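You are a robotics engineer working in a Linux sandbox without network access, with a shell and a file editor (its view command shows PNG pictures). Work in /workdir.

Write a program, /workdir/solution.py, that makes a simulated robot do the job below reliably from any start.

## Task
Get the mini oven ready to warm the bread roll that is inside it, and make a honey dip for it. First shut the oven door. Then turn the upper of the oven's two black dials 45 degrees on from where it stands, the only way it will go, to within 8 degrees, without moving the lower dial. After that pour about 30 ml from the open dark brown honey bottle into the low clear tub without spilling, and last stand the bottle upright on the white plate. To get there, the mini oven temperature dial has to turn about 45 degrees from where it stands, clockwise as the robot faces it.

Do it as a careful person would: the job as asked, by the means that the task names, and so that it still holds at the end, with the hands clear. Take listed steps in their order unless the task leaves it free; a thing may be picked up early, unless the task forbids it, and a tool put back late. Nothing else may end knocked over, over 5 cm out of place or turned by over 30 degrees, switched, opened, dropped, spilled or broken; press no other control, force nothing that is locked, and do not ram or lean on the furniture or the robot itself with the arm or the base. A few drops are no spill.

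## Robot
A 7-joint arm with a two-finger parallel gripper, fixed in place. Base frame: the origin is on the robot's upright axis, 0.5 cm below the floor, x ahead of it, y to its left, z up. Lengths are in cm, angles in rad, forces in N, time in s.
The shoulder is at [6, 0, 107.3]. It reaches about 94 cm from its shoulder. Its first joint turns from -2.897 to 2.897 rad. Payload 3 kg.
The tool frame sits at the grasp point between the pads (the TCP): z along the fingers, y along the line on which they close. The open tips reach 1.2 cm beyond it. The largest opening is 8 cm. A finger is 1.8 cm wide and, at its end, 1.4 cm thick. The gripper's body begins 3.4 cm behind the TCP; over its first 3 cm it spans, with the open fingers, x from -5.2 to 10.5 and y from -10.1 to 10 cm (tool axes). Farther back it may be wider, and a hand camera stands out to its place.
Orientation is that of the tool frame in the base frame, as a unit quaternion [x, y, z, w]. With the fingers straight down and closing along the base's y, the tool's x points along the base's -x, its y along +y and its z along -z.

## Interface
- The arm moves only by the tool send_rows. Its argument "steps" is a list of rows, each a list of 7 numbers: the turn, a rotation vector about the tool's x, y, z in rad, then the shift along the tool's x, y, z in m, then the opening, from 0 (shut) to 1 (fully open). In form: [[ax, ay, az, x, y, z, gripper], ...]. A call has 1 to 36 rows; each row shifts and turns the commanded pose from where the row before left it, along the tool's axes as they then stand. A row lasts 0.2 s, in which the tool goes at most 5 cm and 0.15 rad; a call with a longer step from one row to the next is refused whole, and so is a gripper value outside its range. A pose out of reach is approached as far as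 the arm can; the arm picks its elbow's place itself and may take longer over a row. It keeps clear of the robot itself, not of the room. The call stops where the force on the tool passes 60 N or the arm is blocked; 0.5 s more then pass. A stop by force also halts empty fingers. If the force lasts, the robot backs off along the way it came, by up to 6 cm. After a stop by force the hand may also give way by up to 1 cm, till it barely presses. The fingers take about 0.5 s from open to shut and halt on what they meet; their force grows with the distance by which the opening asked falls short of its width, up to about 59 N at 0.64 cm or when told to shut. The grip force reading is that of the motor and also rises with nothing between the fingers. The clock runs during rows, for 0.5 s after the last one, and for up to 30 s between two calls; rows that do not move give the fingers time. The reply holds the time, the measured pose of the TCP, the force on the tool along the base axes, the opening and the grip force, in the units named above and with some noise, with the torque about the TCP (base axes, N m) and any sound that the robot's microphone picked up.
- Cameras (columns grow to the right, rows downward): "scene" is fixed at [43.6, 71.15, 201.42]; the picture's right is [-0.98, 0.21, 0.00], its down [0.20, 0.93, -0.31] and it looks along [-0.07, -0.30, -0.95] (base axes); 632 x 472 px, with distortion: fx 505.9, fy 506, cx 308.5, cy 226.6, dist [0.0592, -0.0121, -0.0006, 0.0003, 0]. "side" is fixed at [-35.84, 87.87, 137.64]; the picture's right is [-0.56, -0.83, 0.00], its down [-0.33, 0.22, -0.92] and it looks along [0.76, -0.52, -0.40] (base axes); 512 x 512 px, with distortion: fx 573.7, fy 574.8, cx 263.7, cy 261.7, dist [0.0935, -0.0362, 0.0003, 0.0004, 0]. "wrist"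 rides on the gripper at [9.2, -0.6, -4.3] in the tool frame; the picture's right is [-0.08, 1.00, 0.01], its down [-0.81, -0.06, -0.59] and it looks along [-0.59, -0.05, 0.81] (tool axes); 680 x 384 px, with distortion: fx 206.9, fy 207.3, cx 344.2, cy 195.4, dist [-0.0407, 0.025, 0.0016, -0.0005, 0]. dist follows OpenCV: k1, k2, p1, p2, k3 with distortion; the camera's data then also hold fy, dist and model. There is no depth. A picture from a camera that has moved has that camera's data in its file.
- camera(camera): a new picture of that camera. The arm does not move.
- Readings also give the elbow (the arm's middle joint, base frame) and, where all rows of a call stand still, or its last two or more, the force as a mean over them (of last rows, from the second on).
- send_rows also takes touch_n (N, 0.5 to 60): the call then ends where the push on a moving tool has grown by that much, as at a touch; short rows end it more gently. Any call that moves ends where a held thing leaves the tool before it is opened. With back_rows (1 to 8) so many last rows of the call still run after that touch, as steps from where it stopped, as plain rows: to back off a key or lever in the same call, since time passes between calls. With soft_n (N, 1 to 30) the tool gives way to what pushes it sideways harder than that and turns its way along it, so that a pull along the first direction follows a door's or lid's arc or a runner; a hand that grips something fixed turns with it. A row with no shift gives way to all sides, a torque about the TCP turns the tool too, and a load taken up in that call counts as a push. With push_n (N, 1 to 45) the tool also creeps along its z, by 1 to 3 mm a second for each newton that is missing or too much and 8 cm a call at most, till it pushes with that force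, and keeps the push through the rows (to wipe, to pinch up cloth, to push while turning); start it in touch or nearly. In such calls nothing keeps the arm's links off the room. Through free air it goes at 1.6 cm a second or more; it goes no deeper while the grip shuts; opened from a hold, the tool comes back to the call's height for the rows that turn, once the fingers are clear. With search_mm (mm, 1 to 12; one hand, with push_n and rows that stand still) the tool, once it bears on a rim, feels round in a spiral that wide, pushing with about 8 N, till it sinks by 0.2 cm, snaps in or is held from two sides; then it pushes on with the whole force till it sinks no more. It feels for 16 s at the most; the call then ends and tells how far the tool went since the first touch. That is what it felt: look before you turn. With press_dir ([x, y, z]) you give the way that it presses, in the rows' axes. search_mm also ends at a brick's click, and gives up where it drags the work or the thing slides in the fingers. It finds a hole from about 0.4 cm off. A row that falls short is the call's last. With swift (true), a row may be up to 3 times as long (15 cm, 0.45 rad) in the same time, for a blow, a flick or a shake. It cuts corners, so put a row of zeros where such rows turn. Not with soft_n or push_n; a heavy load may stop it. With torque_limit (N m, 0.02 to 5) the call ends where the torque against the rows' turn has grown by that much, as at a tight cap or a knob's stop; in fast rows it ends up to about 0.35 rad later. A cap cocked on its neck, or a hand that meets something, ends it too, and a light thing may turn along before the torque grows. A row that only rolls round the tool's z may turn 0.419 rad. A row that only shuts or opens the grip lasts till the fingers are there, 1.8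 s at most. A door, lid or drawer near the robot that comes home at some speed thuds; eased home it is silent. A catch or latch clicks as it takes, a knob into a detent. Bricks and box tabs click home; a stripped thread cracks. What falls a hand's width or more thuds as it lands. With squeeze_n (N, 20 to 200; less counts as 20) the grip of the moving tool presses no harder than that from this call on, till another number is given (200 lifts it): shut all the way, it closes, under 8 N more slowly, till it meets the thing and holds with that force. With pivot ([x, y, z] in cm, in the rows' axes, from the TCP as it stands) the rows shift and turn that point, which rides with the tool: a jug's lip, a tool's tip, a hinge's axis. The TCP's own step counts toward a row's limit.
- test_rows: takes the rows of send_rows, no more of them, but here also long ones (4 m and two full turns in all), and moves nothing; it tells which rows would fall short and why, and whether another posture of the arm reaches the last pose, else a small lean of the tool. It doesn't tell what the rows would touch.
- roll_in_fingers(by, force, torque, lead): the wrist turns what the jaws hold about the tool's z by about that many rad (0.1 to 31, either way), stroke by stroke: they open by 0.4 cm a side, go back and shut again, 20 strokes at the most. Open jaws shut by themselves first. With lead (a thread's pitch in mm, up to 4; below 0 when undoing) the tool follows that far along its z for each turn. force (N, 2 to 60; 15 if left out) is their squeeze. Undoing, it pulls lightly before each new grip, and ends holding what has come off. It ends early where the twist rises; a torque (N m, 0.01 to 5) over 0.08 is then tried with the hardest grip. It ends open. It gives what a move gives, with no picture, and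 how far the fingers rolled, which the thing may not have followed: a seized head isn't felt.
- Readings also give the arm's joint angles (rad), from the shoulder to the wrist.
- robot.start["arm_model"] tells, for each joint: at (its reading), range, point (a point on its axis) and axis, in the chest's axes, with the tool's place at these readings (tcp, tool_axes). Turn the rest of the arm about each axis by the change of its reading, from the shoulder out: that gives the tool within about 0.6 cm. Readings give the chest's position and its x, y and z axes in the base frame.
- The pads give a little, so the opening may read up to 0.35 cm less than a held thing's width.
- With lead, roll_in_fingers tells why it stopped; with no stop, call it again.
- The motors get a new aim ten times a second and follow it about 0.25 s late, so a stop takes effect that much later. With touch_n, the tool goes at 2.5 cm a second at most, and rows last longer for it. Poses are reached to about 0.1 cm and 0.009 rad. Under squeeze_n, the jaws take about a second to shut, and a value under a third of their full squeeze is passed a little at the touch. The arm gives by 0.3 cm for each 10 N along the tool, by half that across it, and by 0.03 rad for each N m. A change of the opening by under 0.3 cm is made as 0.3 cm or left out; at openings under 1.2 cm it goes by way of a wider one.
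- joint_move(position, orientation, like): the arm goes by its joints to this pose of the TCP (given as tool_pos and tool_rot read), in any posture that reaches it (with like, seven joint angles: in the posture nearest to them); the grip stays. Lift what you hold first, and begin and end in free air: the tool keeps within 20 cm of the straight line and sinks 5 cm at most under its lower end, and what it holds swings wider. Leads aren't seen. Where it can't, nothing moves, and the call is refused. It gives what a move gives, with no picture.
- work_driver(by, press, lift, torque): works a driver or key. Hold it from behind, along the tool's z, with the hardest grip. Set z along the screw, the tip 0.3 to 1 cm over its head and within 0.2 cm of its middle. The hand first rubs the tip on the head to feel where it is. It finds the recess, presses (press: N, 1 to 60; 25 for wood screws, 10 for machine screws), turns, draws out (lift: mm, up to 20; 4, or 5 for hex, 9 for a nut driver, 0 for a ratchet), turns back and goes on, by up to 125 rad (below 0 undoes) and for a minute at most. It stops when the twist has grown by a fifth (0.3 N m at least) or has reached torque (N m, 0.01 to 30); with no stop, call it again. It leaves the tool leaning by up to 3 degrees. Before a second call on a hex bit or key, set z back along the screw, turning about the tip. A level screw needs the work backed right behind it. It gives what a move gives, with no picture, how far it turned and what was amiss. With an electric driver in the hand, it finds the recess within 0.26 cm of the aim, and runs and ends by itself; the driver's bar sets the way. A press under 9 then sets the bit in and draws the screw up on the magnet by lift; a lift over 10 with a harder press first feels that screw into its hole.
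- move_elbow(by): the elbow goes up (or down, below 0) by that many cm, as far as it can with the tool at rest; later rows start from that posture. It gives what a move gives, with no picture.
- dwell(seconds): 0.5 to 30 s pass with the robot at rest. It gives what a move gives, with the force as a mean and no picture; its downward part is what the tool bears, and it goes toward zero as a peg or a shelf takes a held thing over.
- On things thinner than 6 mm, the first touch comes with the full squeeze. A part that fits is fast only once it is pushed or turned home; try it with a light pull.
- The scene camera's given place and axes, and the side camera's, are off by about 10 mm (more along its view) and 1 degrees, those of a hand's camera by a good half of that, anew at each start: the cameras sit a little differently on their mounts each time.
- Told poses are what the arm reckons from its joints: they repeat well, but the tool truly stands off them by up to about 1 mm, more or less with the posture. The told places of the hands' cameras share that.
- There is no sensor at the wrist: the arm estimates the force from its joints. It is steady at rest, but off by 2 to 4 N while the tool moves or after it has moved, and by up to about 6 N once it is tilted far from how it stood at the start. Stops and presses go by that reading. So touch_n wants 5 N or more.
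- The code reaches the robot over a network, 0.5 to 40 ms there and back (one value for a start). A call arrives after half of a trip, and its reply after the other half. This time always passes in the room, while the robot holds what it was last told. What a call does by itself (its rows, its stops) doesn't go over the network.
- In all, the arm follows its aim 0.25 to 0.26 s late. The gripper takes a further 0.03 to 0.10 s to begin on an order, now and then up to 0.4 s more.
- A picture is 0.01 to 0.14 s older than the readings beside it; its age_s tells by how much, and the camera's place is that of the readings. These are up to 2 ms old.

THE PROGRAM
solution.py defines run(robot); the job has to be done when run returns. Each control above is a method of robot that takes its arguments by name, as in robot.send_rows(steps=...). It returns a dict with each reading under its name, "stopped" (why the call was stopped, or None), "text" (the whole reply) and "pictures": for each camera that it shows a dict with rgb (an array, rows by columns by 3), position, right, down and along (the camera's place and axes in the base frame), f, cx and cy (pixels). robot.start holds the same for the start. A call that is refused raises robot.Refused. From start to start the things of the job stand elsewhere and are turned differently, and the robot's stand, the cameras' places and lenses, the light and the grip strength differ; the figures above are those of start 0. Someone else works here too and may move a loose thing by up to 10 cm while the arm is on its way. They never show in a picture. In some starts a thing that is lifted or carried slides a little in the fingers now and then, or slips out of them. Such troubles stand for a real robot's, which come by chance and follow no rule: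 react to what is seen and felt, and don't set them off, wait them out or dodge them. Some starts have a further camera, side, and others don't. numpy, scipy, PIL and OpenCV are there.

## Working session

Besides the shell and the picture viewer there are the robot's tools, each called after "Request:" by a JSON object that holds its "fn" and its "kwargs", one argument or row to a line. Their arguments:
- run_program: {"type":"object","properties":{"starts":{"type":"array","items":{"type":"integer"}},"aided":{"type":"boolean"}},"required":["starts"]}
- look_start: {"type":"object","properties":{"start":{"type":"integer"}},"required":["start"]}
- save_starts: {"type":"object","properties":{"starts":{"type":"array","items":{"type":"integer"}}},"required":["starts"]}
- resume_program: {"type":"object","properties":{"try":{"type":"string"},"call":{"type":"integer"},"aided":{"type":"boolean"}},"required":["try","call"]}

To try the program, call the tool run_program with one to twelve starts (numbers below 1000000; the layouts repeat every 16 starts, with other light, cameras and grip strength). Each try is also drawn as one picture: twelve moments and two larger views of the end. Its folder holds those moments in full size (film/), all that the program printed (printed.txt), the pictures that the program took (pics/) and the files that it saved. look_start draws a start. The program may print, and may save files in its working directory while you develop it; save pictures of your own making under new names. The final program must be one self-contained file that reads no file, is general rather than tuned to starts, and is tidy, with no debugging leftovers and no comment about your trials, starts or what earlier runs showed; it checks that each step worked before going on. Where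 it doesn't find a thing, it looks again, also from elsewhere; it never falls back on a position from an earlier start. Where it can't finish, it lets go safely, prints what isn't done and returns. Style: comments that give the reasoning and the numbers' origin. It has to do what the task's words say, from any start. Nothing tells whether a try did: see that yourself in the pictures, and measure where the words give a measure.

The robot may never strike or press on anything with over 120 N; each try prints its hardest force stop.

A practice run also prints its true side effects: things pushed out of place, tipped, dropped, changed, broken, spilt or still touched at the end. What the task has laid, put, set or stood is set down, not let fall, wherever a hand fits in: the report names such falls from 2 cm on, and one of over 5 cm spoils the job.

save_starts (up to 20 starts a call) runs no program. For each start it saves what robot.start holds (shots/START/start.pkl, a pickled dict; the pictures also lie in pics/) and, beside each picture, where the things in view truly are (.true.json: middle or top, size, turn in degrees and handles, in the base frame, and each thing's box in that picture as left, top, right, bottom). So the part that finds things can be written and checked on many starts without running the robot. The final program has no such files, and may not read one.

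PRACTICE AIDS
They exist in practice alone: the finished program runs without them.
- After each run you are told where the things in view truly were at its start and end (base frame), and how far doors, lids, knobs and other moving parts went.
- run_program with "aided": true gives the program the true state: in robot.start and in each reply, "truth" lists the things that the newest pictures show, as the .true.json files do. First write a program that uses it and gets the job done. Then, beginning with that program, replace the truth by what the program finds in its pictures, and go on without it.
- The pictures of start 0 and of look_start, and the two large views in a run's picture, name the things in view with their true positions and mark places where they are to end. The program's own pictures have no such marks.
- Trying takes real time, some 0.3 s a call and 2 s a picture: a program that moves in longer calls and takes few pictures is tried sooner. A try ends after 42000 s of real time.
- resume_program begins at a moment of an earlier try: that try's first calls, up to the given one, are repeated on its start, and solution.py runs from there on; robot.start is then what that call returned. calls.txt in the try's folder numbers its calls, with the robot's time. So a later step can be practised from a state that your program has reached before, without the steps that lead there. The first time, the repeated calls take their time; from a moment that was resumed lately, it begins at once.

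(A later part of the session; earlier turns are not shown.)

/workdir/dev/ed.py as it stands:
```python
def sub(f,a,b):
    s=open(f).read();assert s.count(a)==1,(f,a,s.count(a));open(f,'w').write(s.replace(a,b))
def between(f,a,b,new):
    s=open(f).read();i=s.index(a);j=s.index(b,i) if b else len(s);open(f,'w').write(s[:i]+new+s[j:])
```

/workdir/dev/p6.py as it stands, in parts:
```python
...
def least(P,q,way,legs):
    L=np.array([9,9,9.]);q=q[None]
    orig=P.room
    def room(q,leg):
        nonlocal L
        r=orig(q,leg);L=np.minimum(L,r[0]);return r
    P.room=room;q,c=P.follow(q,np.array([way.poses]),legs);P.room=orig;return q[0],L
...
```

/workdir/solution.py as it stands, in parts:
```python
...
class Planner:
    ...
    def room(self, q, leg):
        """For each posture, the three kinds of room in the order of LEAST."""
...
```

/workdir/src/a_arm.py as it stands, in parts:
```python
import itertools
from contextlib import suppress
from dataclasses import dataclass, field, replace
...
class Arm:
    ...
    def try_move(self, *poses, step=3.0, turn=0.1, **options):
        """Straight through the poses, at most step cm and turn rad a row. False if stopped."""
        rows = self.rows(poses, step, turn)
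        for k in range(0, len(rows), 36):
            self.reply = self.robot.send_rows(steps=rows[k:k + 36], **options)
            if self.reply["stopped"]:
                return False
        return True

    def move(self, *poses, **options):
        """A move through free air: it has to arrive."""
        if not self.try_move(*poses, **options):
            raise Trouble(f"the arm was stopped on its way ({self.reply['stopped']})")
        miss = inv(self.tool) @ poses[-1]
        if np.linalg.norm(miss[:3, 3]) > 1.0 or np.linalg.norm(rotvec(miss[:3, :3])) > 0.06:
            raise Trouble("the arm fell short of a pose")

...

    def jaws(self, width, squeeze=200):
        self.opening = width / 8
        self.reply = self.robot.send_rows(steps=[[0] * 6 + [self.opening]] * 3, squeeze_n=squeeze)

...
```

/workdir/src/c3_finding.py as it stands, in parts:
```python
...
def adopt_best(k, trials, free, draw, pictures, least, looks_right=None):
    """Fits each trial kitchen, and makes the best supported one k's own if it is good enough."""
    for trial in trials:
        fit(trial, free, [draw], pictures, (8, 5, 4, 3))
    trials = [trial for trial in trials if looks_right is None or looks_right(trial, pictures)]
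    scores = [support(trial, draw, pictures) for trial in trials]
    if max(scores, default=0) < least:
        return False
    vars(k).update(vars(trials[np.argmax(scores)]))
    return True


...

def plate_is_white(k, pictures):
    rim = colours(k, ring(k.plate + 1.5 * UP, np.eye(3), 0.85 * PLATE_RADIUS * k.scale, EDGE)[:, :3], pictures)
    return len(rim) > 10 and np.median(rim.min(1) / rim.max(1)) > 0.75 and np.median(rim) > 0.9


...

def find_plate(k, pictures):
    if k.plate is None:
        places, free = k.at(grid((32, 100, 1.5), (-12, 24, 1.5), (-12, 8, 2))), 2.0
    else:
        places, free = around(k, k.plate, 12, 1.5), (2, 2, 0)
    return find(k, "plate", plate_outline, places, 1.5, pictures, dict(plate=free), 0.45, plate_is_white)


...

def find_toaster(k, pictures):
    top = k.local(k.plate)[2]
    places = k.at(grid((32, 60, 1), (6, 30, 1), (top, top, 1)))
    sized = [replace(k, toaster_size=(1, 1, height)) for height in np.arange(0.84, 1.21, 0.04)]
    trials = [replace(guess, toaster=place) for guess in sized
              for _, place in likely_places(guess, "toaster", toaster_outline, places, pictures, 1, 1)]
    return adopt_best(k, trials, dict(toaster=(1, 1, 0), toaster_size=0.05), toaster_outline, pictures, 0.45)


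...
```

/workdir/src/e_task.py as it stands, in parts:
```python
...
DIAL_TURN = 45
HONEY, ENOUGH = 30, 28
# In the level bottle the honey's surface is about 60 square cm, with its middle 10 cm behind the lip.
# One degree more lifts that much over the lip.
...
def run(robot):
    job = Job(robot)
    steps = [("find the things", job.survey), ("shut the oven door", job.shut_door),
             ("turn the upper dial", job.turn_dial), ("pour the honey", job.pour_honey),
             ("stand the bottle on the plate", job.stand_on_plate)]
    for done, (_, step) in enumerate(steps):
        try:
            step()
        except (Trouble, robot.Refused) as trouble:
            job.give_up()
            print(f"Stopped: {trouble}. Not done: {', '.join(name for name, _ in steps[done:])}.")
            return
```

View /workdir/viz/b.png

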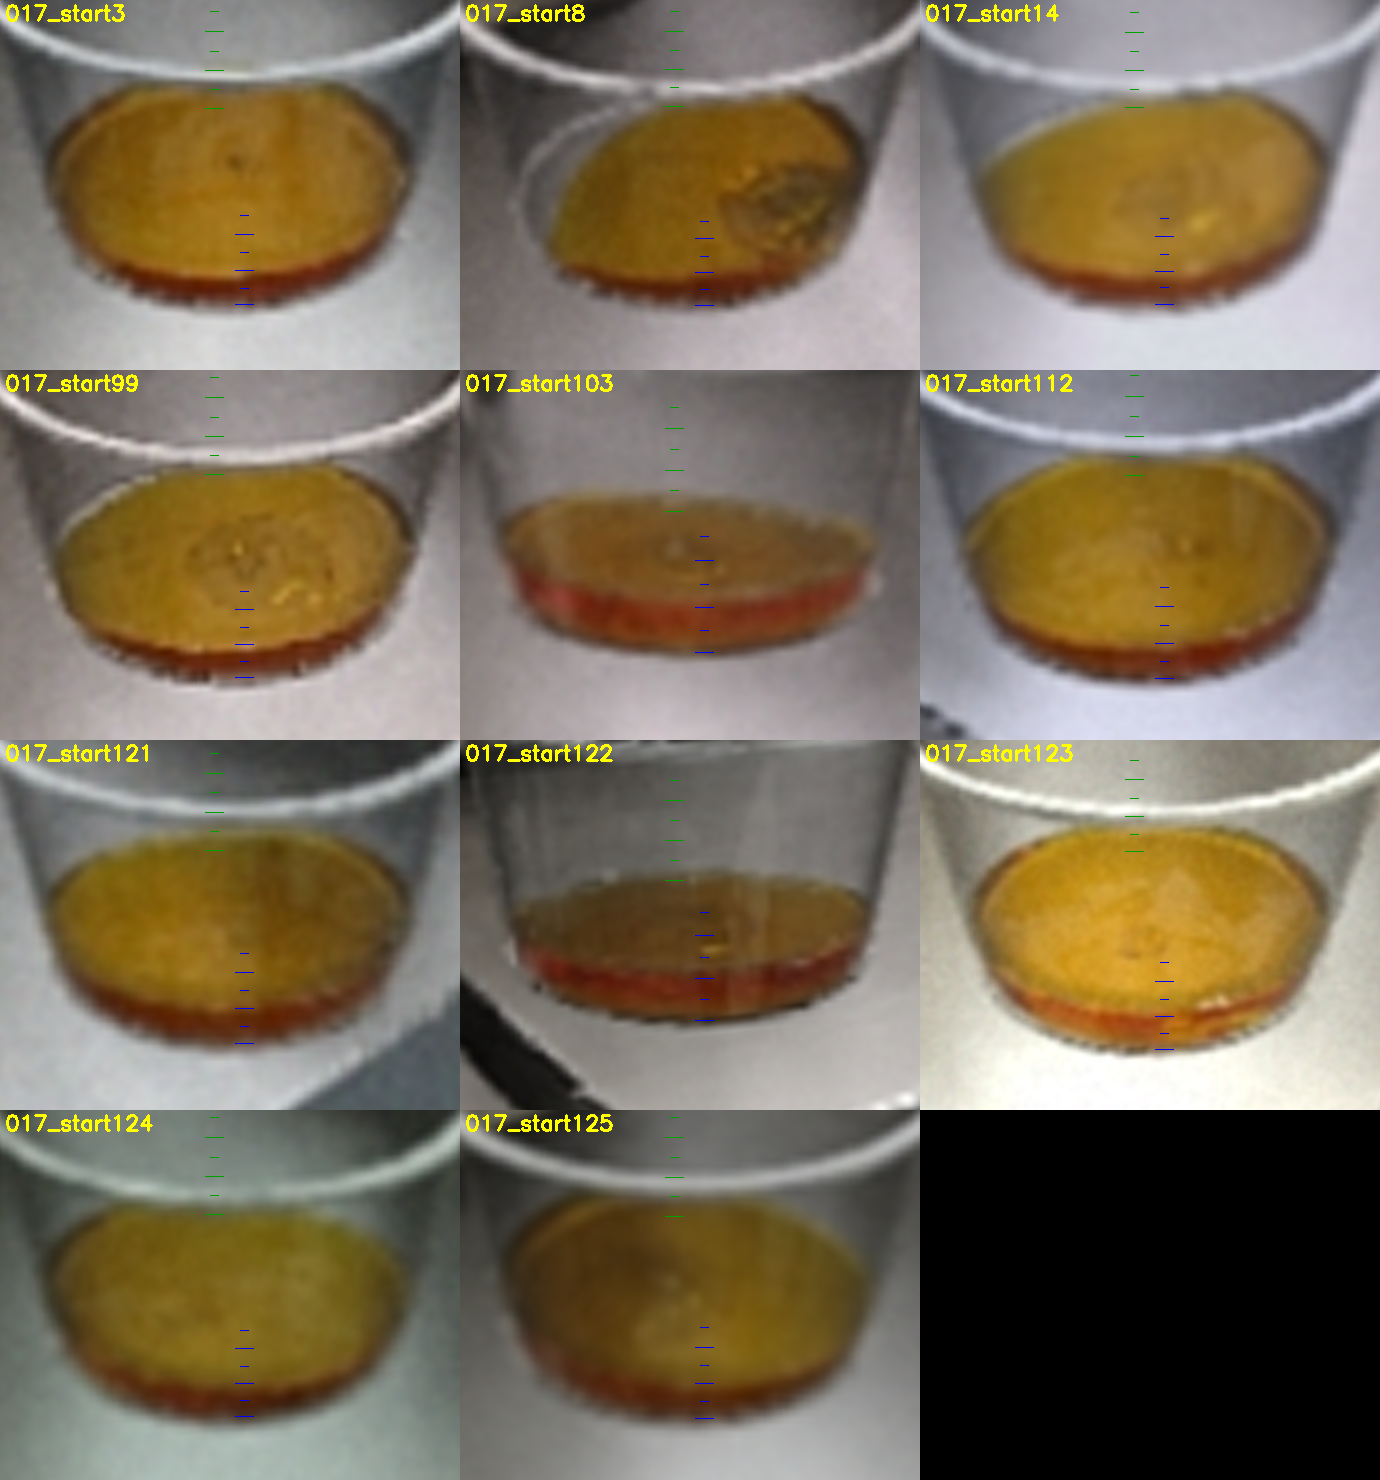

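```bash
cd /workdir && grep dose runs/017_start103/dev.txt | tail -12; grep dose runs/017_start8/dev.txt | tail -8; cat runs/017_start8/printed.txt; tail -3 runs/017_start8/calls.txt; ls runs/017_start8/pics/*.png | wc -l; cat /tmp/d3 | cut -c1-150 | head -12
```

```text
  dose 85.2 ml 0.0 False vis 0.34 f -4.08
  dose 86.7 ml 1.7 False vis 0.34 f -5.91
  dose 86.7 ml 1.7 False vis 0.34 f -5.93
  dose 88.5 ml 8.1 False vis 0.34 f -5.97
  dose 88.5 ml 13.2 False vis 0.34 f -5.92
  dose 88.5 ml 12.4 False vis 0.34 f -5.92
  dose 89.8 ml 20.0 False vis 0.34 f -6.13
  dose 89.8 ml 25.9 False vis 0.34 f -5.98
  dose 89.8 ml 27.1 False vis 0.34 f -5.94
  dose 89.8 ml 27.1 False vis 0.34 f -5.98
  dose 90.1 ml 30.6 False vis 0.34 f -3.88
  dose 80.6 ml 31.0 False vis 0.32 f -1.33
  dose 89.7 ml 3.0 False vis 0.38 f -4.40
  dose 91.4 ml 4.0 False vis 0.37 f -6.33
  dose 91.4 ml 4.0 False vis 0.37 f -6.30
  dose 92.8 ml 16.3 False vis 0.37 f -4.45
  dose 92.8 ml 23.9 False vis 0.37 f -4.34
  dose 92.8 ml 27.6 False vis 0.37 f -4.31
  dose 92.8 ml 27.6 False vis 0.37 f -4.31
  dose 93.1 ml 27.6 False vis 0.37 f -3.97
ml 28.8
MISS find_plate 58
176 267.9 s joint_move
177 269.7 s joint_move
178 269.7 s camera
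66
0:bottle:the_bottle:30 [moved bottle [ 21. -12.]] (-90, -1, 18) vis 1.00 37s
0:bottle:the_bottle:40 [moved bottle [17. -7.]] (-90, -1, 18) vis 1.00 35s
0:bottle:the_bottle:50 [moved bottle [16. -8.]] (-90, -1, 18) vis 1.00 43s
0:bottle:waist:30 [moved bottle [  5. -11.]] (-90, -1, 18) vis 1.00 195s
0:bottle:bottle_late:40 (-90, -1, 18) [moved bottle [-8. -7.]] vis 1.00 81s
1:bottle:the_bottle:31 [moved bottle [22. -5.]] (-45, -1, 18) vis 0.78 64s
1:bottle:the_bottle:41 [moved bottle [19. -8.]] (-45, -1, 18) vis 0.78 40s
1:bottle:the_bottle:51 [moved bottle [26. -6.]] (-45, -1, 18) vis 0.78 36s
1:bottle:waist:31 [moved bottle [-10.  -8.]] (-45, -1, 18) vis 0.78 38s
1:bottle:bottle_late:41 (-45, -1, 18) [moved bottle [ 5. -7.]] vis 0.78 35s
2:bottle:the_bottle:32 [moved bottle [26. -3.]] (-75, -1, 18) vis 0.93 30s
2:bottle:the_bottle:42 [moved bottle [13. -6.]] (-75, -1, 18) vis 0.93 31s
```

```bash
cd /workdir && python3 - <<'E'
import glob,numpy as np
D=[]
for f in glob.glob('runs/017_*/dev.txt'):
    r=[l.split() for l in open(f) if l.startswith('  dose')];r=[(float(x[1]),float(x[3]),float(x[-1])) for x in r]
    g=[[r[0]]] if r else []
    for x in r[1:]:
        if abs(x[0]-g[-1][-1][0])<0.15: g[-1].append(x)
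        else: g.append([x])
    D+=[(a[-1][1]-a[0][1],a[-1][2]-a[0][2]) for a in g if len(a)>1]
D=np.array(sorted(D));print(D[D[:,0]>1].round(2).tolist());m=D[:,0]>1;print(D[m,1].sum()/D[m,0].sum()/9.81*1000,'g/ml', D[~m,1].std())
E
```

```text
[[3.7, 0.12], [3.8, 0.17], [3.8, 0.03], [4.3, 0.05], [4.4, 0.14], [5.7, 0.17], [5.9, 0.19], [6.2, 0.16], [7.1, 0.15], [7.2, 0.18], [9.1, 0.21], [11.3, 0.14], [12.0, 0.12]]
2.2076253551200615 g/ml 0.029009007072795176
```

```bash
cd /workdir && python3 - <<'E'
import glob,numpy as np
D=[]
for f in glob.glob('runs/017_*/dev.txt'):
    r=[l.split() for l in open(f) if l.startswith('  dose')];r=[(float(x[1]),float(x[3]),float(x[-1])) for x in r]
    g=[[r[0]]] if r else []
    for x in r[1:]:
        if abs(x[0]-g[-1][-1][0])<0.15: g[-1].append(x)
        else: g.append([x])
    D+=[(a[0][1]-b[-1][1],a[-1][1]-a[0][1],a[-1][2]-a[0][2],a[-1][1]-a[1][1],a[-1][2]-a[1][2]) for b,a in zip(g,g[1:]) if len(a)>1]
D=np.array(sorted(D));m=D[:,1]>1;print(D[m].round(2))
for c in (.5,.6,.7): print(c,D[m,2].sum()/(D[m,1]+c*D[m,0]).sum()/9.81*1000,'g/ml')
E
```

```text
[[ 6.40e+00  4.30e+00  5.00e-02 -8.00e-01  0.00e+00]
 [ 7.20e+00  3.80e+00  3.00e-02  0.00e+00 -3.00e-02]
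 [ 7.20e+00  5.70e+00  1.70e-01  0.00e+00  0.00e+00]
 [ 7.60e+00  7.10e+00  1.50e-01  1.20e+00  0.00e+00]
 [ 8.40e+00  5.90e+00  1.90e-01 -1.00e-01  1.00e-02]
 [ 8.70e+00  9.10e+00  2.10e-01  3.00e+00  6.00e-02]
 [ 9.60e+00  7.20e+00  1.80e-01  9.00e-01  4.00e-02]
 [ 1.05e+01  1.20e+01  1.20e-01  5.90e+00  1.00e-01]
 [ 1.11e+01  3.70e+00  1.20e-01  1.00e-01  1.00e-02]
 [ 1.11e+01  3.80e+00  1.70e-01  0.00e+00  2.00e-02]
 [ 1.17e+01  4.40e+00  1.40e-01  1.00e-01  1.00e-02]
 [ 1.23e+01  1.13e+01  1.40e-01  3.70e+00  3.00e-02]
 [ 1.49e+01  6.20e+00  1.60e-01  5.00e-01  4.00e-02]]
0.5 1.261713510366217 g/ml
0.6 1.1621252336633765 g/ml
0.7 1.0771080461207068 g/ml
```

```bash
cd /workdir && cat > /tmp/e.py <<'E'
exec(open('dev/ed.py').read())
sub('src/a_arm.py','import itertools\nfrom contextlib','''"""Shuts the mini oven, turns its upper dial 45 degrees clockwise, pours 30 ml of honey into
the tub, and stands the bottle on the white plate.

Things are found by fitting their outlines to the pictures of the hand's camera and the scene
camera. Each stage can be done in many ways, and a model of the arm and the kitchen picks the
one that leaves most room. Each step is checked in new pictures, and repeated if need be.

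Lengths are in cm. Poses are 4 x 4 matrices in the base frame unless told otherwise.
"""
import itertools
from contextlib''')
sub('src/a_arm.py','''        """Straight through the poses, at most step cm and turn rad a row. False if stopped."""''',
'''        """Straight through the poses, at most step cm and turn rad a row, and 36 rows a call. False if stopped."""''')
sub('src/a_arm.py','''        """A move through free air: it has to arrive."""''','''        """A move through free air: it has to arrive, within several times the arm's told accuracy."""''')
sub('src/a_arm.py','''    def jaws(self, width, squeeze=200):
''','''    def jaws(self, width, squeeze=200):
        """Three still rows cover the half second that the fingers take. A squeeze of 200 is no limit."""
''')
sub('src/c3_finding.py','''    """Fits each trial kitchen, and makes the best supported one k's own if it is good enough."""''',
'''    """Fits each trial kitchen, and makes the best supported one k's own if its support reaches least.
    That is about half of the outline: more where the whole room's clutter is searched, less for the clear tub."""''')
sub('src/c3_finding.py','''def plate_is_white(k, pictures):
''','''def plate_is_white(k, pictures):
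    """Its rim is nearly colourless and as bright as the room, which tells it from a coloured plate."""
''')
sub('src/c3_finding.py','''def find_plate(k, pictures):
''','''def find_plate(k, pictures):
    """The first search spans the counter beside the oven, and gives that counter's height.
    Later ones go a little beyond the 10 cm by which someone may have moved a thing."""
''')
sub('src/c3_finding.py','''def find_toaster(k, pictures):
''','''def find_toaster(k, pictures):
    """Its proportions aren't tied to the oven's, and its height shifts the slots most, so several are tried."""
''')
sub('src/e_task.py','''in steps[done:])}.")
            return
''','''in steps[done:])}.")
            return
    print(f"Done, with about {job.poured:.0f} ml of honey in the tub.")
''')
sub('src/e_task.py','HONEY, ENOUGH = 30, 28\n','HONEY, ENOUGH = 30, 28     # ml; less than 2 ml can\'t be added by itself\n')
E
python3 /tmp/e.py; cat src/*.py > solution.py; python3 -c "import solution"; wc solution.py; awk 'length>120' solution.py | wc -l; OMP_NUM_THREADS=1 python3 dev/dry.py 7 0
```

```text
 1520  9913 76535 solution.py
4
7 (-30, 1, 18) Done, with about 30 ml of honey in the tub.
vis 0.85 27s
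0 (-90, -1, 18) Done, with about 30 ml of honey in the tub.
vis 1.00 30s
```

```bash
cd /workdir && wc -l src/*; awk 'length>120' solution.py; grep -n -i -E "\b(truth|debug|pickle|open\(|trial run|start [0-9])" solution.py
```

```text
  202 src/a_arm.py
  314 src/b_plan.py
  181 src/c1_vision.py
   67 src/c2_outlines.py
  232 src/c3_finding.py
  160 src/d_ways.py
  364 src/e_task.py
 1520 total
            gap = np.minimum(gap, box_gap((p - self.local(self.toaster)) / self.toaster_size, (-7.5, -12, 0), (7.5, 12, 18)))
    return adopt_best(k, [replace(k, door=angle) for angle in range(0, 91, 4)], dict(door=2), door_outline, pictures, 0.4)
        unknown, "bottle", bottle_outline, k.ground(around(k, patch, 6.3, 0.7)), pictures, 0.7, 3)), key=lambda b: -b[0])
    round_part = [(DIAL_RADIUS * np.cos(a), y, DIAL_RADIUS * np.sin(a)) for a in np.arange(32) / 5 for y in (0, -DIAL_DRUM)]
```

Request:
{"fn": "run_program", "kwargs": {
  "starts": [212,213,214,215,216,217,218,219,220,221,222,223]
}}

```text
start 212: the program ran to its end; ended at 261 s after 168 calls; force stops 0; side effects: none; picture: runs/018_start212/film.png
truly, at the start (base frame, cm): mini oven door middle [8.8, 62.2, 92.6], turned to 88.0 degrees (shut 0.0, open 88.0); mini oven temperature dial middle [32.6, 56.4, 109.2], turned to 0.0 degrees (shut 0.0, open 270.0); honey bottle middle [31.6, 44.3, 98.8], turned 92.0 degrees; portion tub middle [47.1, 30.1, 90.0], turned 115.0 degrees; side plate middle [68.7, 25.9, 88.0], turned 137.0 degrees; mini oven timer dial middle [32.6, 56.4, 99.3], turned to -0.0 degrees (shut 0.0, open 270.0)
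truly, at the end (base frame, cm): mini oven door middle [16.6, 71.5, 104.3], turned to -0.0 degrees (shut 0.0, open 88.0); mini oven temperature dial middle [32.6, 56.4, 109.2], turned to 44.4 degrees (shut 0.0, open 270.0); honey bottle middle [68.6, 26.0, 96.4], turned 67.0 degrees; portion tub middle [47.1, 30.1, 90.0], turned 115.0 degrees; side plate middle [68.6, 25.7, 88.0], turned 137.0 degrees; toaster browning dial middle [56.0, 40.6, 90.9], turned to 100.0 degrees (shut 0.0, open 250.0); toaster cancel button middle [51.8, 44.5, 90.9], slid to -0.0 (shut 0.0, open 0.2); toaster lever middle [61.1, 51.2, 100.0], slid to -0.0 (shut 0.0, open 7.8); slice of bread middle [87.5, 11.1, 88.2]; side plate middle [87.5, 11.1, 88.0], turned 140.0 degrees; kitchen timer dial middle [83.1, 37.6, 92.1], turned to 0.0 degrees (shut 0.0, open 355.0); jug cap middle [92.8, 29.1, 106.8], turned 155.0 degrees; toaster middle [63.1, 53.7, 96.7], turned -40.0 degrees
truly, parts that move: mini oven door turns from 0 (shut) to 88 (open) degrees: 88 at the start, -0 to 88 on the way, -0 at the end; mini oven temperature dial turns from 0 (shut) to 270 (open) degrees: 0 at the start, 0 to 44.4 on the way, 44.4 at the end; mini oven timer dial turns from 0 (shut) to 270 (open) degrees: -0 at the start, -0 to -0 on the way, -0 at the end; toaster browning dial turns from 0 (shut) to 250 (open) degrees: 100 at the start, 100 to 100 on the way, 100 at the end; toaster cancel button slides from 0 (shut) to 2 (open) mm: -0 at the start, -0 to -0 on the way, -0 at the end; toaster lever slides from 0 (shut) to 78 (open) mm: -0 at the start, -0 to -0 on the way, -0 at the end; kitchen timer dial turns from 0 (shut) to 355 (open) degrees: 0 at the start, 0 to 0 on the way, 0 at the end
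Done, with about 32 ml of honey in the tub.

start 213: the program ran to its end; ended at 323 s after 202 calls; force stops 0; side effects: none; picture: runs/018_start213/film.png
truly, at the start (base frame, cm): mini oven door middle [13.7, 65.5, 85.5], turned to 88.0 degrees (shut 0.0, open 88.0); mini oven temperature dial middle [36.0, 56.9, 101.7], turned to -0.0 degrees (shut 0.0, open 270.0); honey bottle middle [28.5, 49.8, 91.6], turned -27.0 degrees; portion tub middle [47.4, 30.8, 88.7], turned 164.0 degrees; side plate middle [68.4, 22.6, 86.8], turned 134.0 degrees; mini oven timer dial middle [36.0, 56.9, 92.1], turned to -0.0 degrees (shut 0.0, open 270.0)
truly, at the end (base frame, cm): mini oven door middle [22.3, 73.6, 96.9], turned to -0.0 degrees (shut 0.0, open 88.0); mini oven temperature dial middle [36.0, 56.9, 101.7], turned to 44.9 degrees (shut 0.0, open 270.0); honey bottle middle [68.4, 22.7, 95.0], turned -54.0 degrees; portion tub middle [47.4, 30.8, 88.7], turned 164.0 degrees; side plate middle [68.4, 22.7, 86.8], turned 134.0 degrees; toaster browning dial middle [57.3, 39.0, 89.3], turned to 100.0 degrees (shut 0.0, open 250.0); toaster cancel button middle [53.4, 43.7, 89.3], slid to -0.0 (shut 0.0, open 0.2); toaster lever middle [63.0, 48.4, 97.6], slid to -0.0 (shut 0.0, open 7.1); toaster middle [65.2, 50.5, 94.7], turned -47.0 degrees; slice of bread middle [83.6, 6.3, 87.0]; side plate middle [83.5, 6.2, 86.8], turned 133.0 degrees; mini oven timer dial middle [36.0, 56.9, 92.1], turned to -0.0 degrees (shut 0.0, open 270.0)
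truly, parts that move: mini oven door turns from 0 (shut) to 88 (open) degrees: 88 at the start, -0 to 88 on the way, -0 at the end; mini oven temperature dial turns from 0 (shut) to 270 (open) degrees: -0 at the start, -0 to 44.9 on the way, 44.9 at the end; mini oven timer dial turns from 0 (shut) to 270 (open) degrees: -0 at the start, -0 to -0 on the way, -0 at the end; toaster browning dial turns from 0 (shut) to 250 (open) degrees: 100 at the start, 100 to 100 on the way, 100 at the end; toaster cancel button slides from 0 (shut) to 2 (open) mm: -0 at the start, -0 to -0 on the way, -0 at the end; toaster lever slides from 0 (shut) to 71 (open) mm: -0 at the start, -0 to -0 on the way, -0 at the end; kitchen timer dial turns from 0 (shut) to 355 (open) degrees: 0 at the start, 0 to 0 on the way, 0 at the end
Done, with about 29 ml of honey in the tub.

start 214: the program ran to its end; ended at 316 s after 194 calls; force stops 0; side effects: none; picture: runs/018_start214/film.png
truly, at the start (base frame, cm): mini oven door middle [7.6, 71.2, 82.5], turned to 88.0 degrees (shut 0.0, open 88.0); mini oven temperature dial middle [30.8, 65.6, 98.7], turned to -0.0 degrees (shut 0.0, open 270.0); honey bottle middle [28.0, 61.0, 88.5], turned -88.0 degrees; portion tub middle [46.4, 43.4, 86.7], turned 57.0 degrees; side plate middle [70.0, 42.1, 84.7], turned -150.0 degrees; mini oven timer dial middle [30.8, 65.6, 89.0], turned to -0.0 degrees (shut 0.0, open 270.0); toaster cancel button middle [50.9, 54.3, 87.3], slid to -0.0 (shut 0.0, open 0.2)
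truly, at the end (base frame, cm): mini oven door middle [15.1, 80.3, 93.9], turned to -0.0 degrees (shut 0.0, open 88.0); mini oven temperature dial middle [30.8, 65.6, 98.7], turned to 45.1 degrees (shut 0.0, open 270.0); honey bottle middle [69.7, 42.1, 93.0], turned -115.0 degrees; portion tub middle [46.4, 43.4, 86.7], turned 57.0 degrees; side plate middle [70.0, 42.1, 84.7], turned -150.0 degrees; toaster browning dial middle [55.2, 50.3, 87.3], turned to 100.0 degrees (shut 0.0, open 250.0); toaster cancel button middle [50.9, 54.3, 87.3], slid to -0.0 (shut 0.0, open 0.2); toaster lever middle [60.0, 60.8, 95.4], slid to -0.0 (shut 0.0, open 7.0); toaster middle [62.0, 63.2, 92.5], turned -39.0 degrees; mini oven timer dial middle [30.8, 65.6, 89.0], turned to -0.0 degrees (shut 0.0, open 270.0); kitchen timer dial middle [83.8, 56.8, 88.7], turned to 0.0 degrees (shut 0.0, open 355.0); slice of bread middle [86.0, 21.9, 85.0]; side plate middle [86.0, 21.9, 84.7], turned 141.0 degrees
truly, parts that move: mini oven door turns from 0 (shut) to 88 (open) degrees: 88 at the start, -0 to 88 on the way, -0 at the end; mini oven temperature dial turns from 0 (shut) to 270 (open) degrees: -0 at the start, -0 to 45.1 on the way, 45.1 at the end; mini oven timer dial turns from 0 (shut) to 270 (open) degrees: -0 at the start, -0 to -0 on the way, -0 at the end; toaster cancel button slides from 0 (shut) to 2 (open) mm: -0 at the start, -0 to -0 on the way, -0 at the end; toaster browning dial turns from 0 (shut) to 250 (open) degrees: 100 at the start, 100 to 100 on the way, 100 at the end; toaster lever slides from 0 (shut) to 70 (open) mm: -0 at the start, -0 to -0 on the way, -0 at the end; kitchen timer dial turns from 0 (shut) to 355 (open) degrees: 0 at the start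, 0 to 0 on the way, 0 at the end
Done, with about 29 ml of honey in the tub.

start 215: the program ran to its end; ended at 248 s after 158 calls; force stops 0; side effects: none; picture: runs/018_start215/film.png
truly, at the start (base frame, cm): mini oven door middle [34.1, 64.7, 88.7], turned to 88.0 degrees (shut 0.0, open 88.0); mini oven temperature dial middle [45.3, 42.1, 105.8], turned to 0.0 degrees (shut 0.0, open 270.0); honey bottle middle [49.9, 33.9, 95.1], turned 27.0 degrees; portion tub middle [37.6, 14.1, 93.2], turned 91.0 degrees; side plate middle [48.2, -6.8, 91.1], turned -79.0 degrees; toaster lever middle [60.2, 16.3, 104.2], slid to -0.0 (shut 0.0, open 8.5); toaster middle [63.4, 16.3, 100.7], turned -90.0 degrees; toaster cancel button middle [49.1, 19.3, 94.3], slid to -0.0 (shut 0.0, open 0.2); toaster browning dial middle [48.8, 13.1, 94.3], turned to 100.0 degrees (shut 0.0, open 250.0); mini oven timer dial middle [45.3, 42.1, 95.7], turned to -0.0 degrees (shut 0.0, open 270.0)
truly, at the end (base frame, cm): mini oven door middle [46.6, 64.8, 100.8], turned to -0.0 degrees (shut 0.0, open 88.0); mini oven temperature dial middle [45.3, 42.1, 105.8], turned to 44.2 degrees (shut 0.0, open 270.0); honey bottle middle [48.0, -6.1, 99.8], turned -93.0 degrees; portion tub middle [37.6, 14.1, 93.2], turned 91.0 degrees; side plate middle [48.2, -6.8, 91.1], turned -79.0 degrees; toaster browning dial middle [48.8, 13.1, 94.3], turned to 100.0 degrees (shut 0.0, open 250.0); toaster cancel button middle [49.1, 19.3, 94.3], slid to -0.0 (shut 0.0, open 0.2); toaster lever middle [60.2, 16.3, 104.2], slid to -0.0 (shut 0.0, open 8.5); toaster middle [63.4, 16.3, 100.7], turned -90.0 degrees; mini oven timer dial middle [45.3, 42.1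, 95.7], turned to -0.0 degrees (shut 0.0, open 270.0); kitchen timer dial middle [67.7, -12.7, 95.0], turned to 0.0 degrees (shut 0.0, open 355.0)
truly, parts that move: mini oven door turns from 0 (shut) to 88 (open) degrees: 88 at the start, -0 to 88 on the way, -0 at the end; mini oven temperature dial turns from 0 (shut) to 270 (open) degrees: 0 at the start, 0 to 44.2 on the way, 44.2 at the end; toaster lever slides from 0 (shut) to 85 (open) mm: -0 at the start, -0 to -0 on the way, -0 at the end; toaster cancel button slides from 0 (shut) to 2 (open) mm: -0 at the start, -0 to -0 on the way, -0 at the end; toaster browning dial turns from 0 (shut) to 250 (open) degrees: 100 at the start, 100 to 100 on the way, 100 at the end; mini oven timer dial turns from 0 (shut) to 270 (open) degrees: -0 at the start, -0 to -0 on the way, -0 at the end; kitchen timer dial turns from 0 (shut) to 355 (open) degrees: 0 at the start, 0 to 0 on the way, 0 at the end
Done, with about 32 ml of honey in the tub.

start 216: the program ran to its end; ended at 252 s after 161 calls; force stops 0; side effects: none; picture: runs/018_start216/film.png
truly, at the start (base frame, cm): mini oven door middle [10.7, 66.2, 84.3], turned to 88.0 degrees (shut 0.0, open 88.0); mini oven temperature dial middle [33.9, 60.7, 100.5], turned to -0.0 degrees (shut 0.0, open 270.0); honey bottle middle [35.9, 51.2, 90.3], turned 42.0 degrees; portion tub middle [52.5, 40.5, 88.5], turned -16.0 degrees; side plate middle [70.2, 32.2, 86.5], turned 154.0 degrees; mini oven timer dial middle [33.9, 60.7, 90.8], turned to -0.0 degrees (shut 0.0, open 270.0)
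truly, at the end (base frame, cm): mini oven door middle [18.1, 75.3, 95.7], turned to -0.0 degrees (shut 0.0, open 88.0); mini oven temperature dial middle [33.9, 60.7, 100.5], turned to 44.9 degrees (shut 0.0, open 270.0); honey bottle middle [70.3, 32.2, 94.8], turned 6.0 degrees; portion tub middle [52.5, 40.5, 88.5], turned -16.0 degrees; side plate middle [70.2, 32.2, 86.5], turned 154.0 degrees; toaster browning dial middle [56.8, 45.3, 89.2], turned to 100.0 degrees (shut 0.0, open 250.0); toaster cancel button middle [52.6, 49.3, 89.2], slid to -0.0 (shut 0.0, open 0.2); toaster lever middle [61.7, 55.9, 97.8], slid to -0.0 (shut 0.0, open 7.4); toaster middle [63.8, 58.4, 94.7], turned -39.0 degrees; mini oven timer dial middle [33.9, 60.7, 90.8], turned to -0.0 degrees (shut 0.0, open 270.0); slice of bread middle [88.0, 17.0, 86.8]
truly, parts that move: mini oven door turns from 0 (shut) to 88 (open) degrees: 88 at the start, -0 to 88 on the way, -0 at the end; mini oven temperature dial turns from 0 (shut) to 270 (open) degrees: -0 at the start, -0 to 44.9 on the way, 44.9 at the end; mini oven timer dial turns from 0 (shut) to 270 (open) degrees: -0 at the start, -0 to -0 on the way, -0 at the end; toaster browning dial turns from 0 (shut) to 250 (open) degrees: 100 at the start, 100 to 100 on the way, 100 at the end; toaster lever slides from 0 (shut) to 74 (open) mm: -0 at the start, -0 to -0 on the way, -0 at the end; toaster cancel button slides from 0 (shut) to 2 (open) mm: -0 at the start, -0 to -0 on the way, -0 at the end; kitchen timer dial turns from 0 (shut) to 355 (open) degrees: 0 at the start, 0 to 0 on the way, 0 at the end
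Done, with about 28 ml of honey in the tub.

start 217: the program ran to its end; ended at 269 s after 172 calls; force stops 0; side effects: none; picture: runs/018_start217/film.png
truly, at the start (base frame, cm): mini oven door middle [21.4, 66.8, 86.1], turned to 88.0 degrees (shut 0.0, open 88.0); mini oven temperature dial middle [43.5, 56.4, 102.7], turned to -0.0 degrees (shut 0.0, open 270.0); honey bottle middle [39.1, 47.8, 92.3], turned -80.0 degrees; portion tub middle [56.0, 25.2, 90.4], turned -23.0 degrees; side plate middle [73.6, 19.6, 88.4], turned 119.0 degrees; mini oven timer dial middle [43.5, 56.4, 92.8], turned to -0.0 degrees (shut 0.0, open 270.0)
truly, at the end (base frame, cm): mini oven door middle [30.8, 74.4, 97.8], turned to -0.0 degrees (shut 0.0, open 88.0); mini oven temperature dial middle [43.5, 56.4, 102.7], turned to 44.5 degrees (shut 0.0, open 270.0); honey bottle middle [73.4, 19.5, 96.8], turned -124.0 degrees; portion tub middle [56.0, 25.2, 90.4], turned -23.0 degrees; side plate middle [73.6, 19.6, 88.4], turned 119.0 degrees; toaster browning dial middle [65.9, 36.4, 91.4], turned to 100.0 degrees (shut 0.0, open 250.0); toaster cancel button middle [62.1, 41.6, 91.4], slid to -0.0 (shut 0.0, open 0.2); toaster lever middle [72.1, 45.6, 100.9], slid to -0.0 (shut 0.0, open 8.1); toaster middle [74.4, 47.5, 97.5], turned -51.0 degrees; mini oven timer dial middle [43.5, 56.4, 92.8], turned to -0.0 degrees (shut 0.0, open 270.0); kitchen timer dial middle [91.5, 29.0, 92.0], turned to 0.0 degrees (shut 0.0, open 355.0)
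truly, parts that move: mini oven door turns from 0 (shut) to 88 (open) degrees: 88 at the start, -0 to 88 on the way, -0 at the end; mini oven temperature dial turns from 0 (shut) to 270 (open) degrees: -0 at the start, -0 to 44.5 on the way, 44.5 at the end; mini oven timer dial turns from 0 (shut) to 270 (open) degrees: -0 at the start, -0 to -0 on the way, -0 at the end; toaster browning dial turns from 0 (shut) to 250 (open) degrees: 100 at the start, 100 to 100 on the way, 100 at the end; toaster lever slides from 0 (shut) to 81 (open) mm: -0 at the start, -0 to -0 on the way, -0 at the end; toaster cancel button slides from 0 (shut) to 2 (open) mm: -0 at the start, -0 to -0 on the way, -0 at the end; kitchen timer dial turns from 0 (shut) to 355 (open) degrees: 0 at the start, 0 to 0 on the way, 0 at the end
Done, with about 31 ml of honey in the tub.

start 218: the program ran to its end; ended at 257 s after 166 calls; force stops 0; side effects: none; picture: runs/018_start218/film.png
truly, at the start (base frame, cm): mini oven door middle [18.5, 64.6, 87.1], turned to 88.0 degrees (shut 0.0, open 88.0); mini oven temperature dial middle [40.4, 54.6, 103.5], turned to -0.0 degrees (shut 0.0, open 270.0); honey bottle middle [35.1, 50.8, 93.3], turned 62.0 degrees; portion tub middle [47.1, 34.2, 89.2], turned -30.0 degrees; side plate middle [68.1, 13.4, 87.2], turned 46.0 degrees
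truly, at the end (base frame, cm): mini oven door middle [27.6, 72.2, 98.7], turned to -0.0 degrees (shut 0.0, open 88.0); mini oven temperature dial middle [40.4, 54.6, 103.5], turned to 44.9 degrees (shut 0.0, open 270.0); honey bottle middle [68.0, 13.3, 95.5], turned 2.0 degrees; portion tub middle [47.1, 34.2, 89.2], turned -30.0 degrees; side plate middle [68.2, 13.3, 87.2], turned 46.0 degrees; toaster browning dial middle [60.9, 35.6, 89.8], turned to 100.0 degrees (shut 0.0, open 250.0); toaster cancel button middle [57.3, 40.4, 89.8], slid to -0.0 (shut 0.0, open 0.2); toaster lever middle [67.1, 44.6, 98.1], slid to -0.0 (shut 0.0, open 7.2)
truly, parts that move: mini oven door turns from 0 (shut) to 88 (open) degrees: 88 at the start, -0 to 88 on the way, -0 at the end; mini oven temperature dial turns from 0 (shut) to 270 (open) degrees: -0 at the start, -0 to 44.9 on the way, 44.9 at the end; mini oven timer dial turns from 0 (shut) to 270 (open) degrees: -0 at the start, -0 to -0 on the way, -0 at the end; toaster browning dial turns from 0 (shut) to 250 (open) degrees: 100 at the start, 100 to 100 on the way, 100 at the end; toaster lever slides from 0 (shut) to 72 (open) mm: -0 at the start, -0 to -0 on the way, -0 at the end; toaster cancel button slides from 0 (shut) to 2 (open) mm: -0 at the start, -0 to -0 on the way, -0 at the end; kitchen timer dial turns from 0 (shut) to 355 (open) degrees: 0 at the start, 0 to 0 on the way, 0 at the end
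Done, with about 31 ml of honey in the tub.

start 219: the program ran to its end; ended at 293 s after 181 calls; force stops 0; side effects: none; picture: runs/018_start219/film.png
truly, at the start (base frame, cm): mini oven door middle [21.9, 63.3, 83.3], turned to 88.0 degrees (shut 0.0, open 88.0); mini oven temperature dial middle [43.5, 53.2, 99.4], turned to -0.0 degrees (shut 0.0, open 270.0); honey bottle middle [48.4, 45.0, 89.3], turned 32.0 degrees; portion tub middle [51.1, 29.8, 87.5], turned -153.0 degrees; side plate middle [75.8, 19.7, 85.5], turned -108.0 degrees
truly, at the end (base frame, cm): mini oven door middle [31.1, 70.7, 94.7], turned to -0.0 degrees (shut 0.0, open 88.0); mini oven temperature dial middle [43.5, 53.2, 99.4], turned to 44.8 degrees (shut 0.0, open 270.0); honey bottle middle [75.7, 19.9, 93.7], turned -31.0 degrees; portion tub middle [51.1, 29.8, 87.5], turned -153.0 degrees; side plate middle [75.8, 19.7, 85.5], turned -108.0 degrees; toaster browning dial middle [63.6, 34.5, 88.0], turned to 100.0 degrees (shut 0.0, open 250.0); toaster cancel button middle [60.4, 38.9, 88.0], slid to -0.0 (shut 0.0, open 0.2); toaster lever middle [69.7, 42.9, 96.1], slid to -0.0 (shut 0.0, open 6.9); toaster middle [72.0, 44.7, 93.2], turned -51.0 degrees; mini oven timer dial middle [43.5, 53.2, 89.8], turned to -0.0 degrees (shut 0.0, open 270.0); slice of bread middle [87.2, -0.4, 85.8]; side plate middle [87.1, -0.5, 85.5], turned 129.0 degrees
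truly, parts that move: mini oven door turns from 0 (shut) to 88 (open) degrees: 88 at the start, -0 to 88 on the way, -0 at the end; mini oven temperature dial turns from 0 (shut) to 270 (open) degrees: -0 at the start, -0 to 44.8 on the way, 44.8 at the end; mini oven timer dial turns from 0 (shut) to 270 (open) degrees: -0 at the start, -0 to -0 on the way, -0 at the end; toaster cancel button slides from 0 (shut) to 2 (open) mm: -0 at the start, -0 to -0 on the way, -0 at the end; toaster browning dial turns from 0 (shut) to 250 (open) degrees: 100 at the start, 100 to 100 on the way, 100 at the end; toaster lever slides from 0 (shut) to 69 (open) mm: -0 at the start, -0 to -0 on the way, -0 at the end; kitchen timer dial turns from 0 (shut) to 355 (open) degrees: 0 at the start, 0 to 0 on the way, 0 at the end
Done, with about 31 ml of honey in the tub.

start 220: the program ran to its end; ended at 271 s after 172 calls; force stops 0; side effects: none; picture: runs/018_start220/film.png
truly, at the start (base frame, cm): mini oven door middle [12.9, 63.3, 86.9], turned to 88.0 degrees (shut 0.0, open 88.0); mini oven temperature dial middle [35.5, 53.9, 103.6], turned to -0.0 degrees (shut 0.0, open 270.0); honey bottle middle [41.1, 47.9, 93.2], turned 111.0 degrees; portion tub middle [49.5, 28.8, 89.5], turned -105.0 degrees; side plate middle [65.8, 17.9, 87.4], turned -145.0 degrees; mini oven timer dial middle [35.5, 53.9, 93.7], turned to -0.0 degrees (shut 0.0, open 270.0)
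truly, at the end (base frame, cm): mini oven door middle [22.0, 71.4, 98.7], turned to -0.0 degrees (shut 0.0, open 88.0); mini oven temperature dial middle [35.5, 53.9, 103.6], turned to 45.5 degrees (shut 0.0, open 270.0); honey bottle middle [65.8, 18.0, 95.9], turned 48.0 degrees; portion tub middle [49.5, 28.8, 89.5], turned -105.0 degrees; side plate middle [65.8, 17.9, 87.4], turned -145.0 degrees; toaster browning dial middle [56.0, 34.5, 90.1], turned to 100.0 degrees (shut 0.0, open 250.0); toaster cancel button middle [52.3, 39.1, 90.1], slid to -0.0 (shut 0.0, open 0.2); toaster lever middle [62.8, 44.5, 98.5], slid to -0.0 (shut 0.0, open 7.3); toaster middle [65.3, 46.7, 95.5], turned -48.0 degrees; mini oven timer dial middle [35.5, 53.9, 93.7], turned to -0.0 degrees (shut 0.0, open 270.0)
truly, parts that move: mini oven door turns from 0 (shut) to 88 (open) degrees: 88 at the start, -0 to 88 on the way, -0 at the end; mini oven temperature dial turns from 0 (shut) to 270 (open) degrees: -0 at the start, -0 to 45.5 on the way, 45.5 at the end; mini oven timer dial turns from 0 (shut) to 270 (open) degrees: -0 at the start, -0 to -0 on the way, -0 at the end; toaster browning dial turns from 0 (shut) to 250 (open) degrees: 100 at the start, 100 to 100 on the way, 100 at the end; toaster cancel button slides from 0 (shut) to 2 (open) mm: -0 at the start, -0 to -0 on the way, -0 at the end; toaster lever slides from 0 (shut) to 73 (open) mm: -0 at the start, -0 to -0 on the way, -0 at the end; kitchen timer dial turns from 0 (shut) to 355 (open) degrees: 0 at the start, 0 to 0 on the way, 0 at the end
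Done, with about 30 ml of honey in the tub.

start 221: the program ran to its end; ended at 262 s after 162 calls; force stops 0; side effects: none; picture: runs/018_start221/film.png
truly, at the start (base frame, cm): mini oven door middle [19.7, 63.9, 87.9], turned to 88.0 degrees (shut 0.0, open 88.0); mini oven temperature dial middle [42.2, 53.2, 104.9], turned to -0.0 degrees (shut 0.0, open 270.0); honey bottle middle [41.0, 44.5, 94.3], turned 87.0 degrees; portion tub middle [54.0, 31.4, 92.3], turned -66.0 degrees; side plate middle [76.4, 18.1, 90.3], turned -37.0 degrees; toaster browning dial middle [62.2, 32.5, 93.0], turned to 100.0 degrees (shut 0.0, open 250.0); mini oven timer dial middle [42.2, 53.2, 94.8], turned to -0.0 degrees (shut 0.0, open 270.0); toaster lever middle [69.5, 42.1, 101.8], slid to -0.0 (shut 0.0, open 7.6)
truly, at the end (base frame, cm): mini oven door middle [29.3, 71.6, 99.9], turned to -0.0 degrees (shut 0.0, open 88.0); mini oven temperature dial middle [42.2, 53.2, 104.9], turned to 44.9 degrees (shut 0.0, open 270.0); honey bottle middle [76.3, 18.3, 98.9], turned 63.0 degrees; portion tub middle [54.0, 31.4, 92.3], turned -66.0 degrees; side plate middle [76.4, 18.1, 90.3], turned -37.0 degrees; toaster browning dial middle [62.2, 32.5, 93.0], turned to 100.0 degrees (shut 0.0, open 250.0); toaster lever middle [69.5, 42.1, 101.8], slid to -0.0 (shut 0.0, open 7.6); toaster middle [72.1, 44.2, 98.7], turned -51.0 degrees; kitchen timer dial middle [92.4, 21.7, 93.8], turned to 0.0 degrees (shut 0.0, open 355.0); slice of bread middle [87.7, -3.3, 90.6]; side plate middle [87.7, -3.4, 90.3], turned 129.0 degrees; kitchen timer middle [92.4, 21.7, 90.9], turned -32.0 degrees
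truly, parts that move: mini oven door turns from 0 (shut) to 88 (open) degrees: 88 at the start, -0 to 88 on the way, -0 at the end; mini oven temperature dial turns from 0 (shut) to 270 (open) degrees: -0 at the start, -0 to 44.9 on the way, 44.9 at the end; toaster browning dial turns from 0 (shut) to 250 (open) degrees: 100 at the start, 100 to 100 on the way, 100 at the end; mini oven timer dial turns from 0 (shut) to 270 (open) degrees: -0 at the start, -0 to -0 on the way, -0 at the end; toaster lever slides from 0 (shut) to 76 (open) mm: -0 at the start, -0 to -0 on the way, -0 at the end; toaster cancel button slides from 0 (shut) to 2 (open) mm: -0 at the start, -0 to -0 on the way, -0 at the end; kitchen timer dial turns from 0 (shut) to 355 (open) degrees: 0 at the start, 0 to 0 on the way, 0 at the end
Done, with about 34 ml of honey in the tub.

start 222: the program ran to its end; ended at 257 s after 166 calls; force stops 0; side effects: none; picture: runs/018_start222/film.png
truly, at the start (base frame, cm): mini oven door middle [16.0, 67.7, 84.9], turned to 88.0 degrees (shut 0.0, open 88.0); mini oven temperature dial middle [38.9, 60.8, 101.2], turned to 0.0 degrees (shut 0.0, open 270.0); honey bottle middle [42.6, 53.5, 91.0], turned 55.0 degrees; portion tub middle [52.2, 39.4, 89.1], turned 33.0 degrees; side plate middle [67.7, 24.6, 87.1], turned 60.0 degrees; mini oven timer dial middle [38.9, 60.8, 91.5], turned to -0.0 degrees (shut 0.0, open 270.0)
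truly, at the end (base frame, cm): mini oven door middle [24.0, 76.4, 96.4], turned to -0.0 degrees (shut 0.0, open 88.0); mini oven temperature dial middle [38.9, 60.8, 101.2], turned to 45.4 degrees (shut 0.0, open 270.0); honey bottle middle [67.7, 24.7, 95.4], turned -16.0 degrees; portion tub middle [52.2, 39.4, 89.1], turned 33.0 degrees; side plate middle [67.7, 24.6, 87.1], turned 60.0 degrees; toaster browning dial middle [61.4, 44.2, 90.1], turned to 100.0 degrees (shut 0.0, open 250.0); toaster cancel button middle [57.2, 48.7, 90.1], slid to -0.0 (shut 0.0, open 0.2); toaster lever middle [66.5, 54.3, 99.3], slid to -0.0 (shut 0.0, open 7.9); toaster middle [68.6, 56.6, 96.1], turned -43.0 degrees
truly, parts that move: mini oven door turns from 0 (shut) to 88 (open) degrees: 88 at the start, -0 to 88 on the way, -0 at the end; mini oven temperature dial turns from 0 (shut) to 270 (open) degrees: 0 at the start, 0 to 45.4 on the way, 45.4 at the end; mini oven timer dial turns from 0 (shut) to 270 (open) degrees: -0 at the start, -0 to -0 on the way, -0 at the end; toaster browning dial turns from 0 (shut) to 250 (open) degrees: 100 at the start, 100 to 100 on the way, 100 at the end; toaster lever slides from 0 (shut) to 79 (open) mm: -0 at the start, -0 to -0 on the way, -0 at the end; toaster cancel button slides from 0 (shut) to 2 (open) mm: -0 at the start, -0 to -0 on the way, -0 at the end; kitchen timer dial turns from 0 (shut) to 355 (open) degrees: 0 at the start, 0 to 0 on the way, 0 at the end
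Done, with about 29 ml of honey in the tub.

start 223: the program ran to its end; ended at 251 s after 166 calls; force stops 0; side effects: none; picture: runs/018_start223/film.png
truly, at the start (base frame, cm): mini oven door middle [24.1, 68.9, 92.1], turned to 88.0 degrees (shut 0.0, open 88.0); mini oven temperature dial middle [37.0, 48.5, 108.4], turned to -0.0 degrees (shut 0.0, open 270.0); honey bottle middle [40.0, 40.5, 98.2], turned 119.0 degrees; portion tub middle [34.5, 24.9, 88.9], turned 140.0 degrees; side plate middle [42.7, 2.6, 86.9], turned -175.0 degrees; mini oven timer dial middle [37.0, 48.5, 98.7], turned to -0.0 degrees (shut 0.0, open 270.0); toaster cancel button middle [43.5, 27.5, 89.6], slid to -0.0 (shut 0.0, open 0.2)
truly, at the end (base frame, cm): mini oven door middle [36.0, 70.2, 103.6], turned to -0.0 degrees (shut 0.0, open 88.0); mini oven temperature dial middle [37.0, 48.5, 108.4], turned to 46.0 degrees (shut 0.0, open 270.0); honey bottle middle [42.6, 2.7, 95.2], turned 49.0 degrees; portion tub middle [34.5, 24.9, 88.9], turned 140.0 degrees; side plate middle [42.7, 2.6, 86.9], turned -175.0 degrees; toaster browning dial middle [43.8, 21.2, 89.6], turned to 100.0 degrees (shut 0.0, open 250.0); toaster cancel button middle [43.5, 27.5, 89.6], slid to -0.0 (shut 0.0, open 0.2); toaster lever middle [53.8, 25.5, 98.1], slid to -0.0 (shut 0.0, open 7.3); toaster middle [56.7, 25.8, 95.1], turned -84.0 degrees; mini oven timer dial middle [37.0, 48.5, 98.7], turned to -0.0 degrees (shut 0.0, open 270.0); kitchen timer dial middle [60.8, 5.6, 90.4], turned to 0.0 degrees (shut 0.0, open 355.0); kitchen timer middle [60.8, 5.6, 87.5], turned -112.0 degrees
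truly, parts that move: mini oven door turns from 0 (shut) to 88 (open) degrees: 88 at the start, -0 to 88 on the way, -0 at the end; mini oven temperature dial turns from 0 (shut) to 270 (open) degrees: -0 at the start, -0 to 46 on the way, 46 at the end; mini oven timer dial turns from 0 (shut) to 270 (open) degrees: -0 at the start, -0 to -0 on the way, -0 at the end; toaster cancel button slides from 0 (shut) to 2 (open) mm: -0 at the start, -0 to -0 on the way, -0 at the end; toaster browning dial turns from 0 (shut) to 250 (open) degrees: 100 at the start, 100 to 100 on the way, 100 at the end; toaster lever slides from 0 (shut) to 73 (open) mm: -0 at the start, -0 to -0 on the way, -0 at the end; kitchen timer dial turns from 0 (shut) to 355 (open) degrees: 0 at the start, 0 to 0 on the way, 0 at the end
Done, with about 29 ml of honey in the tub.
```

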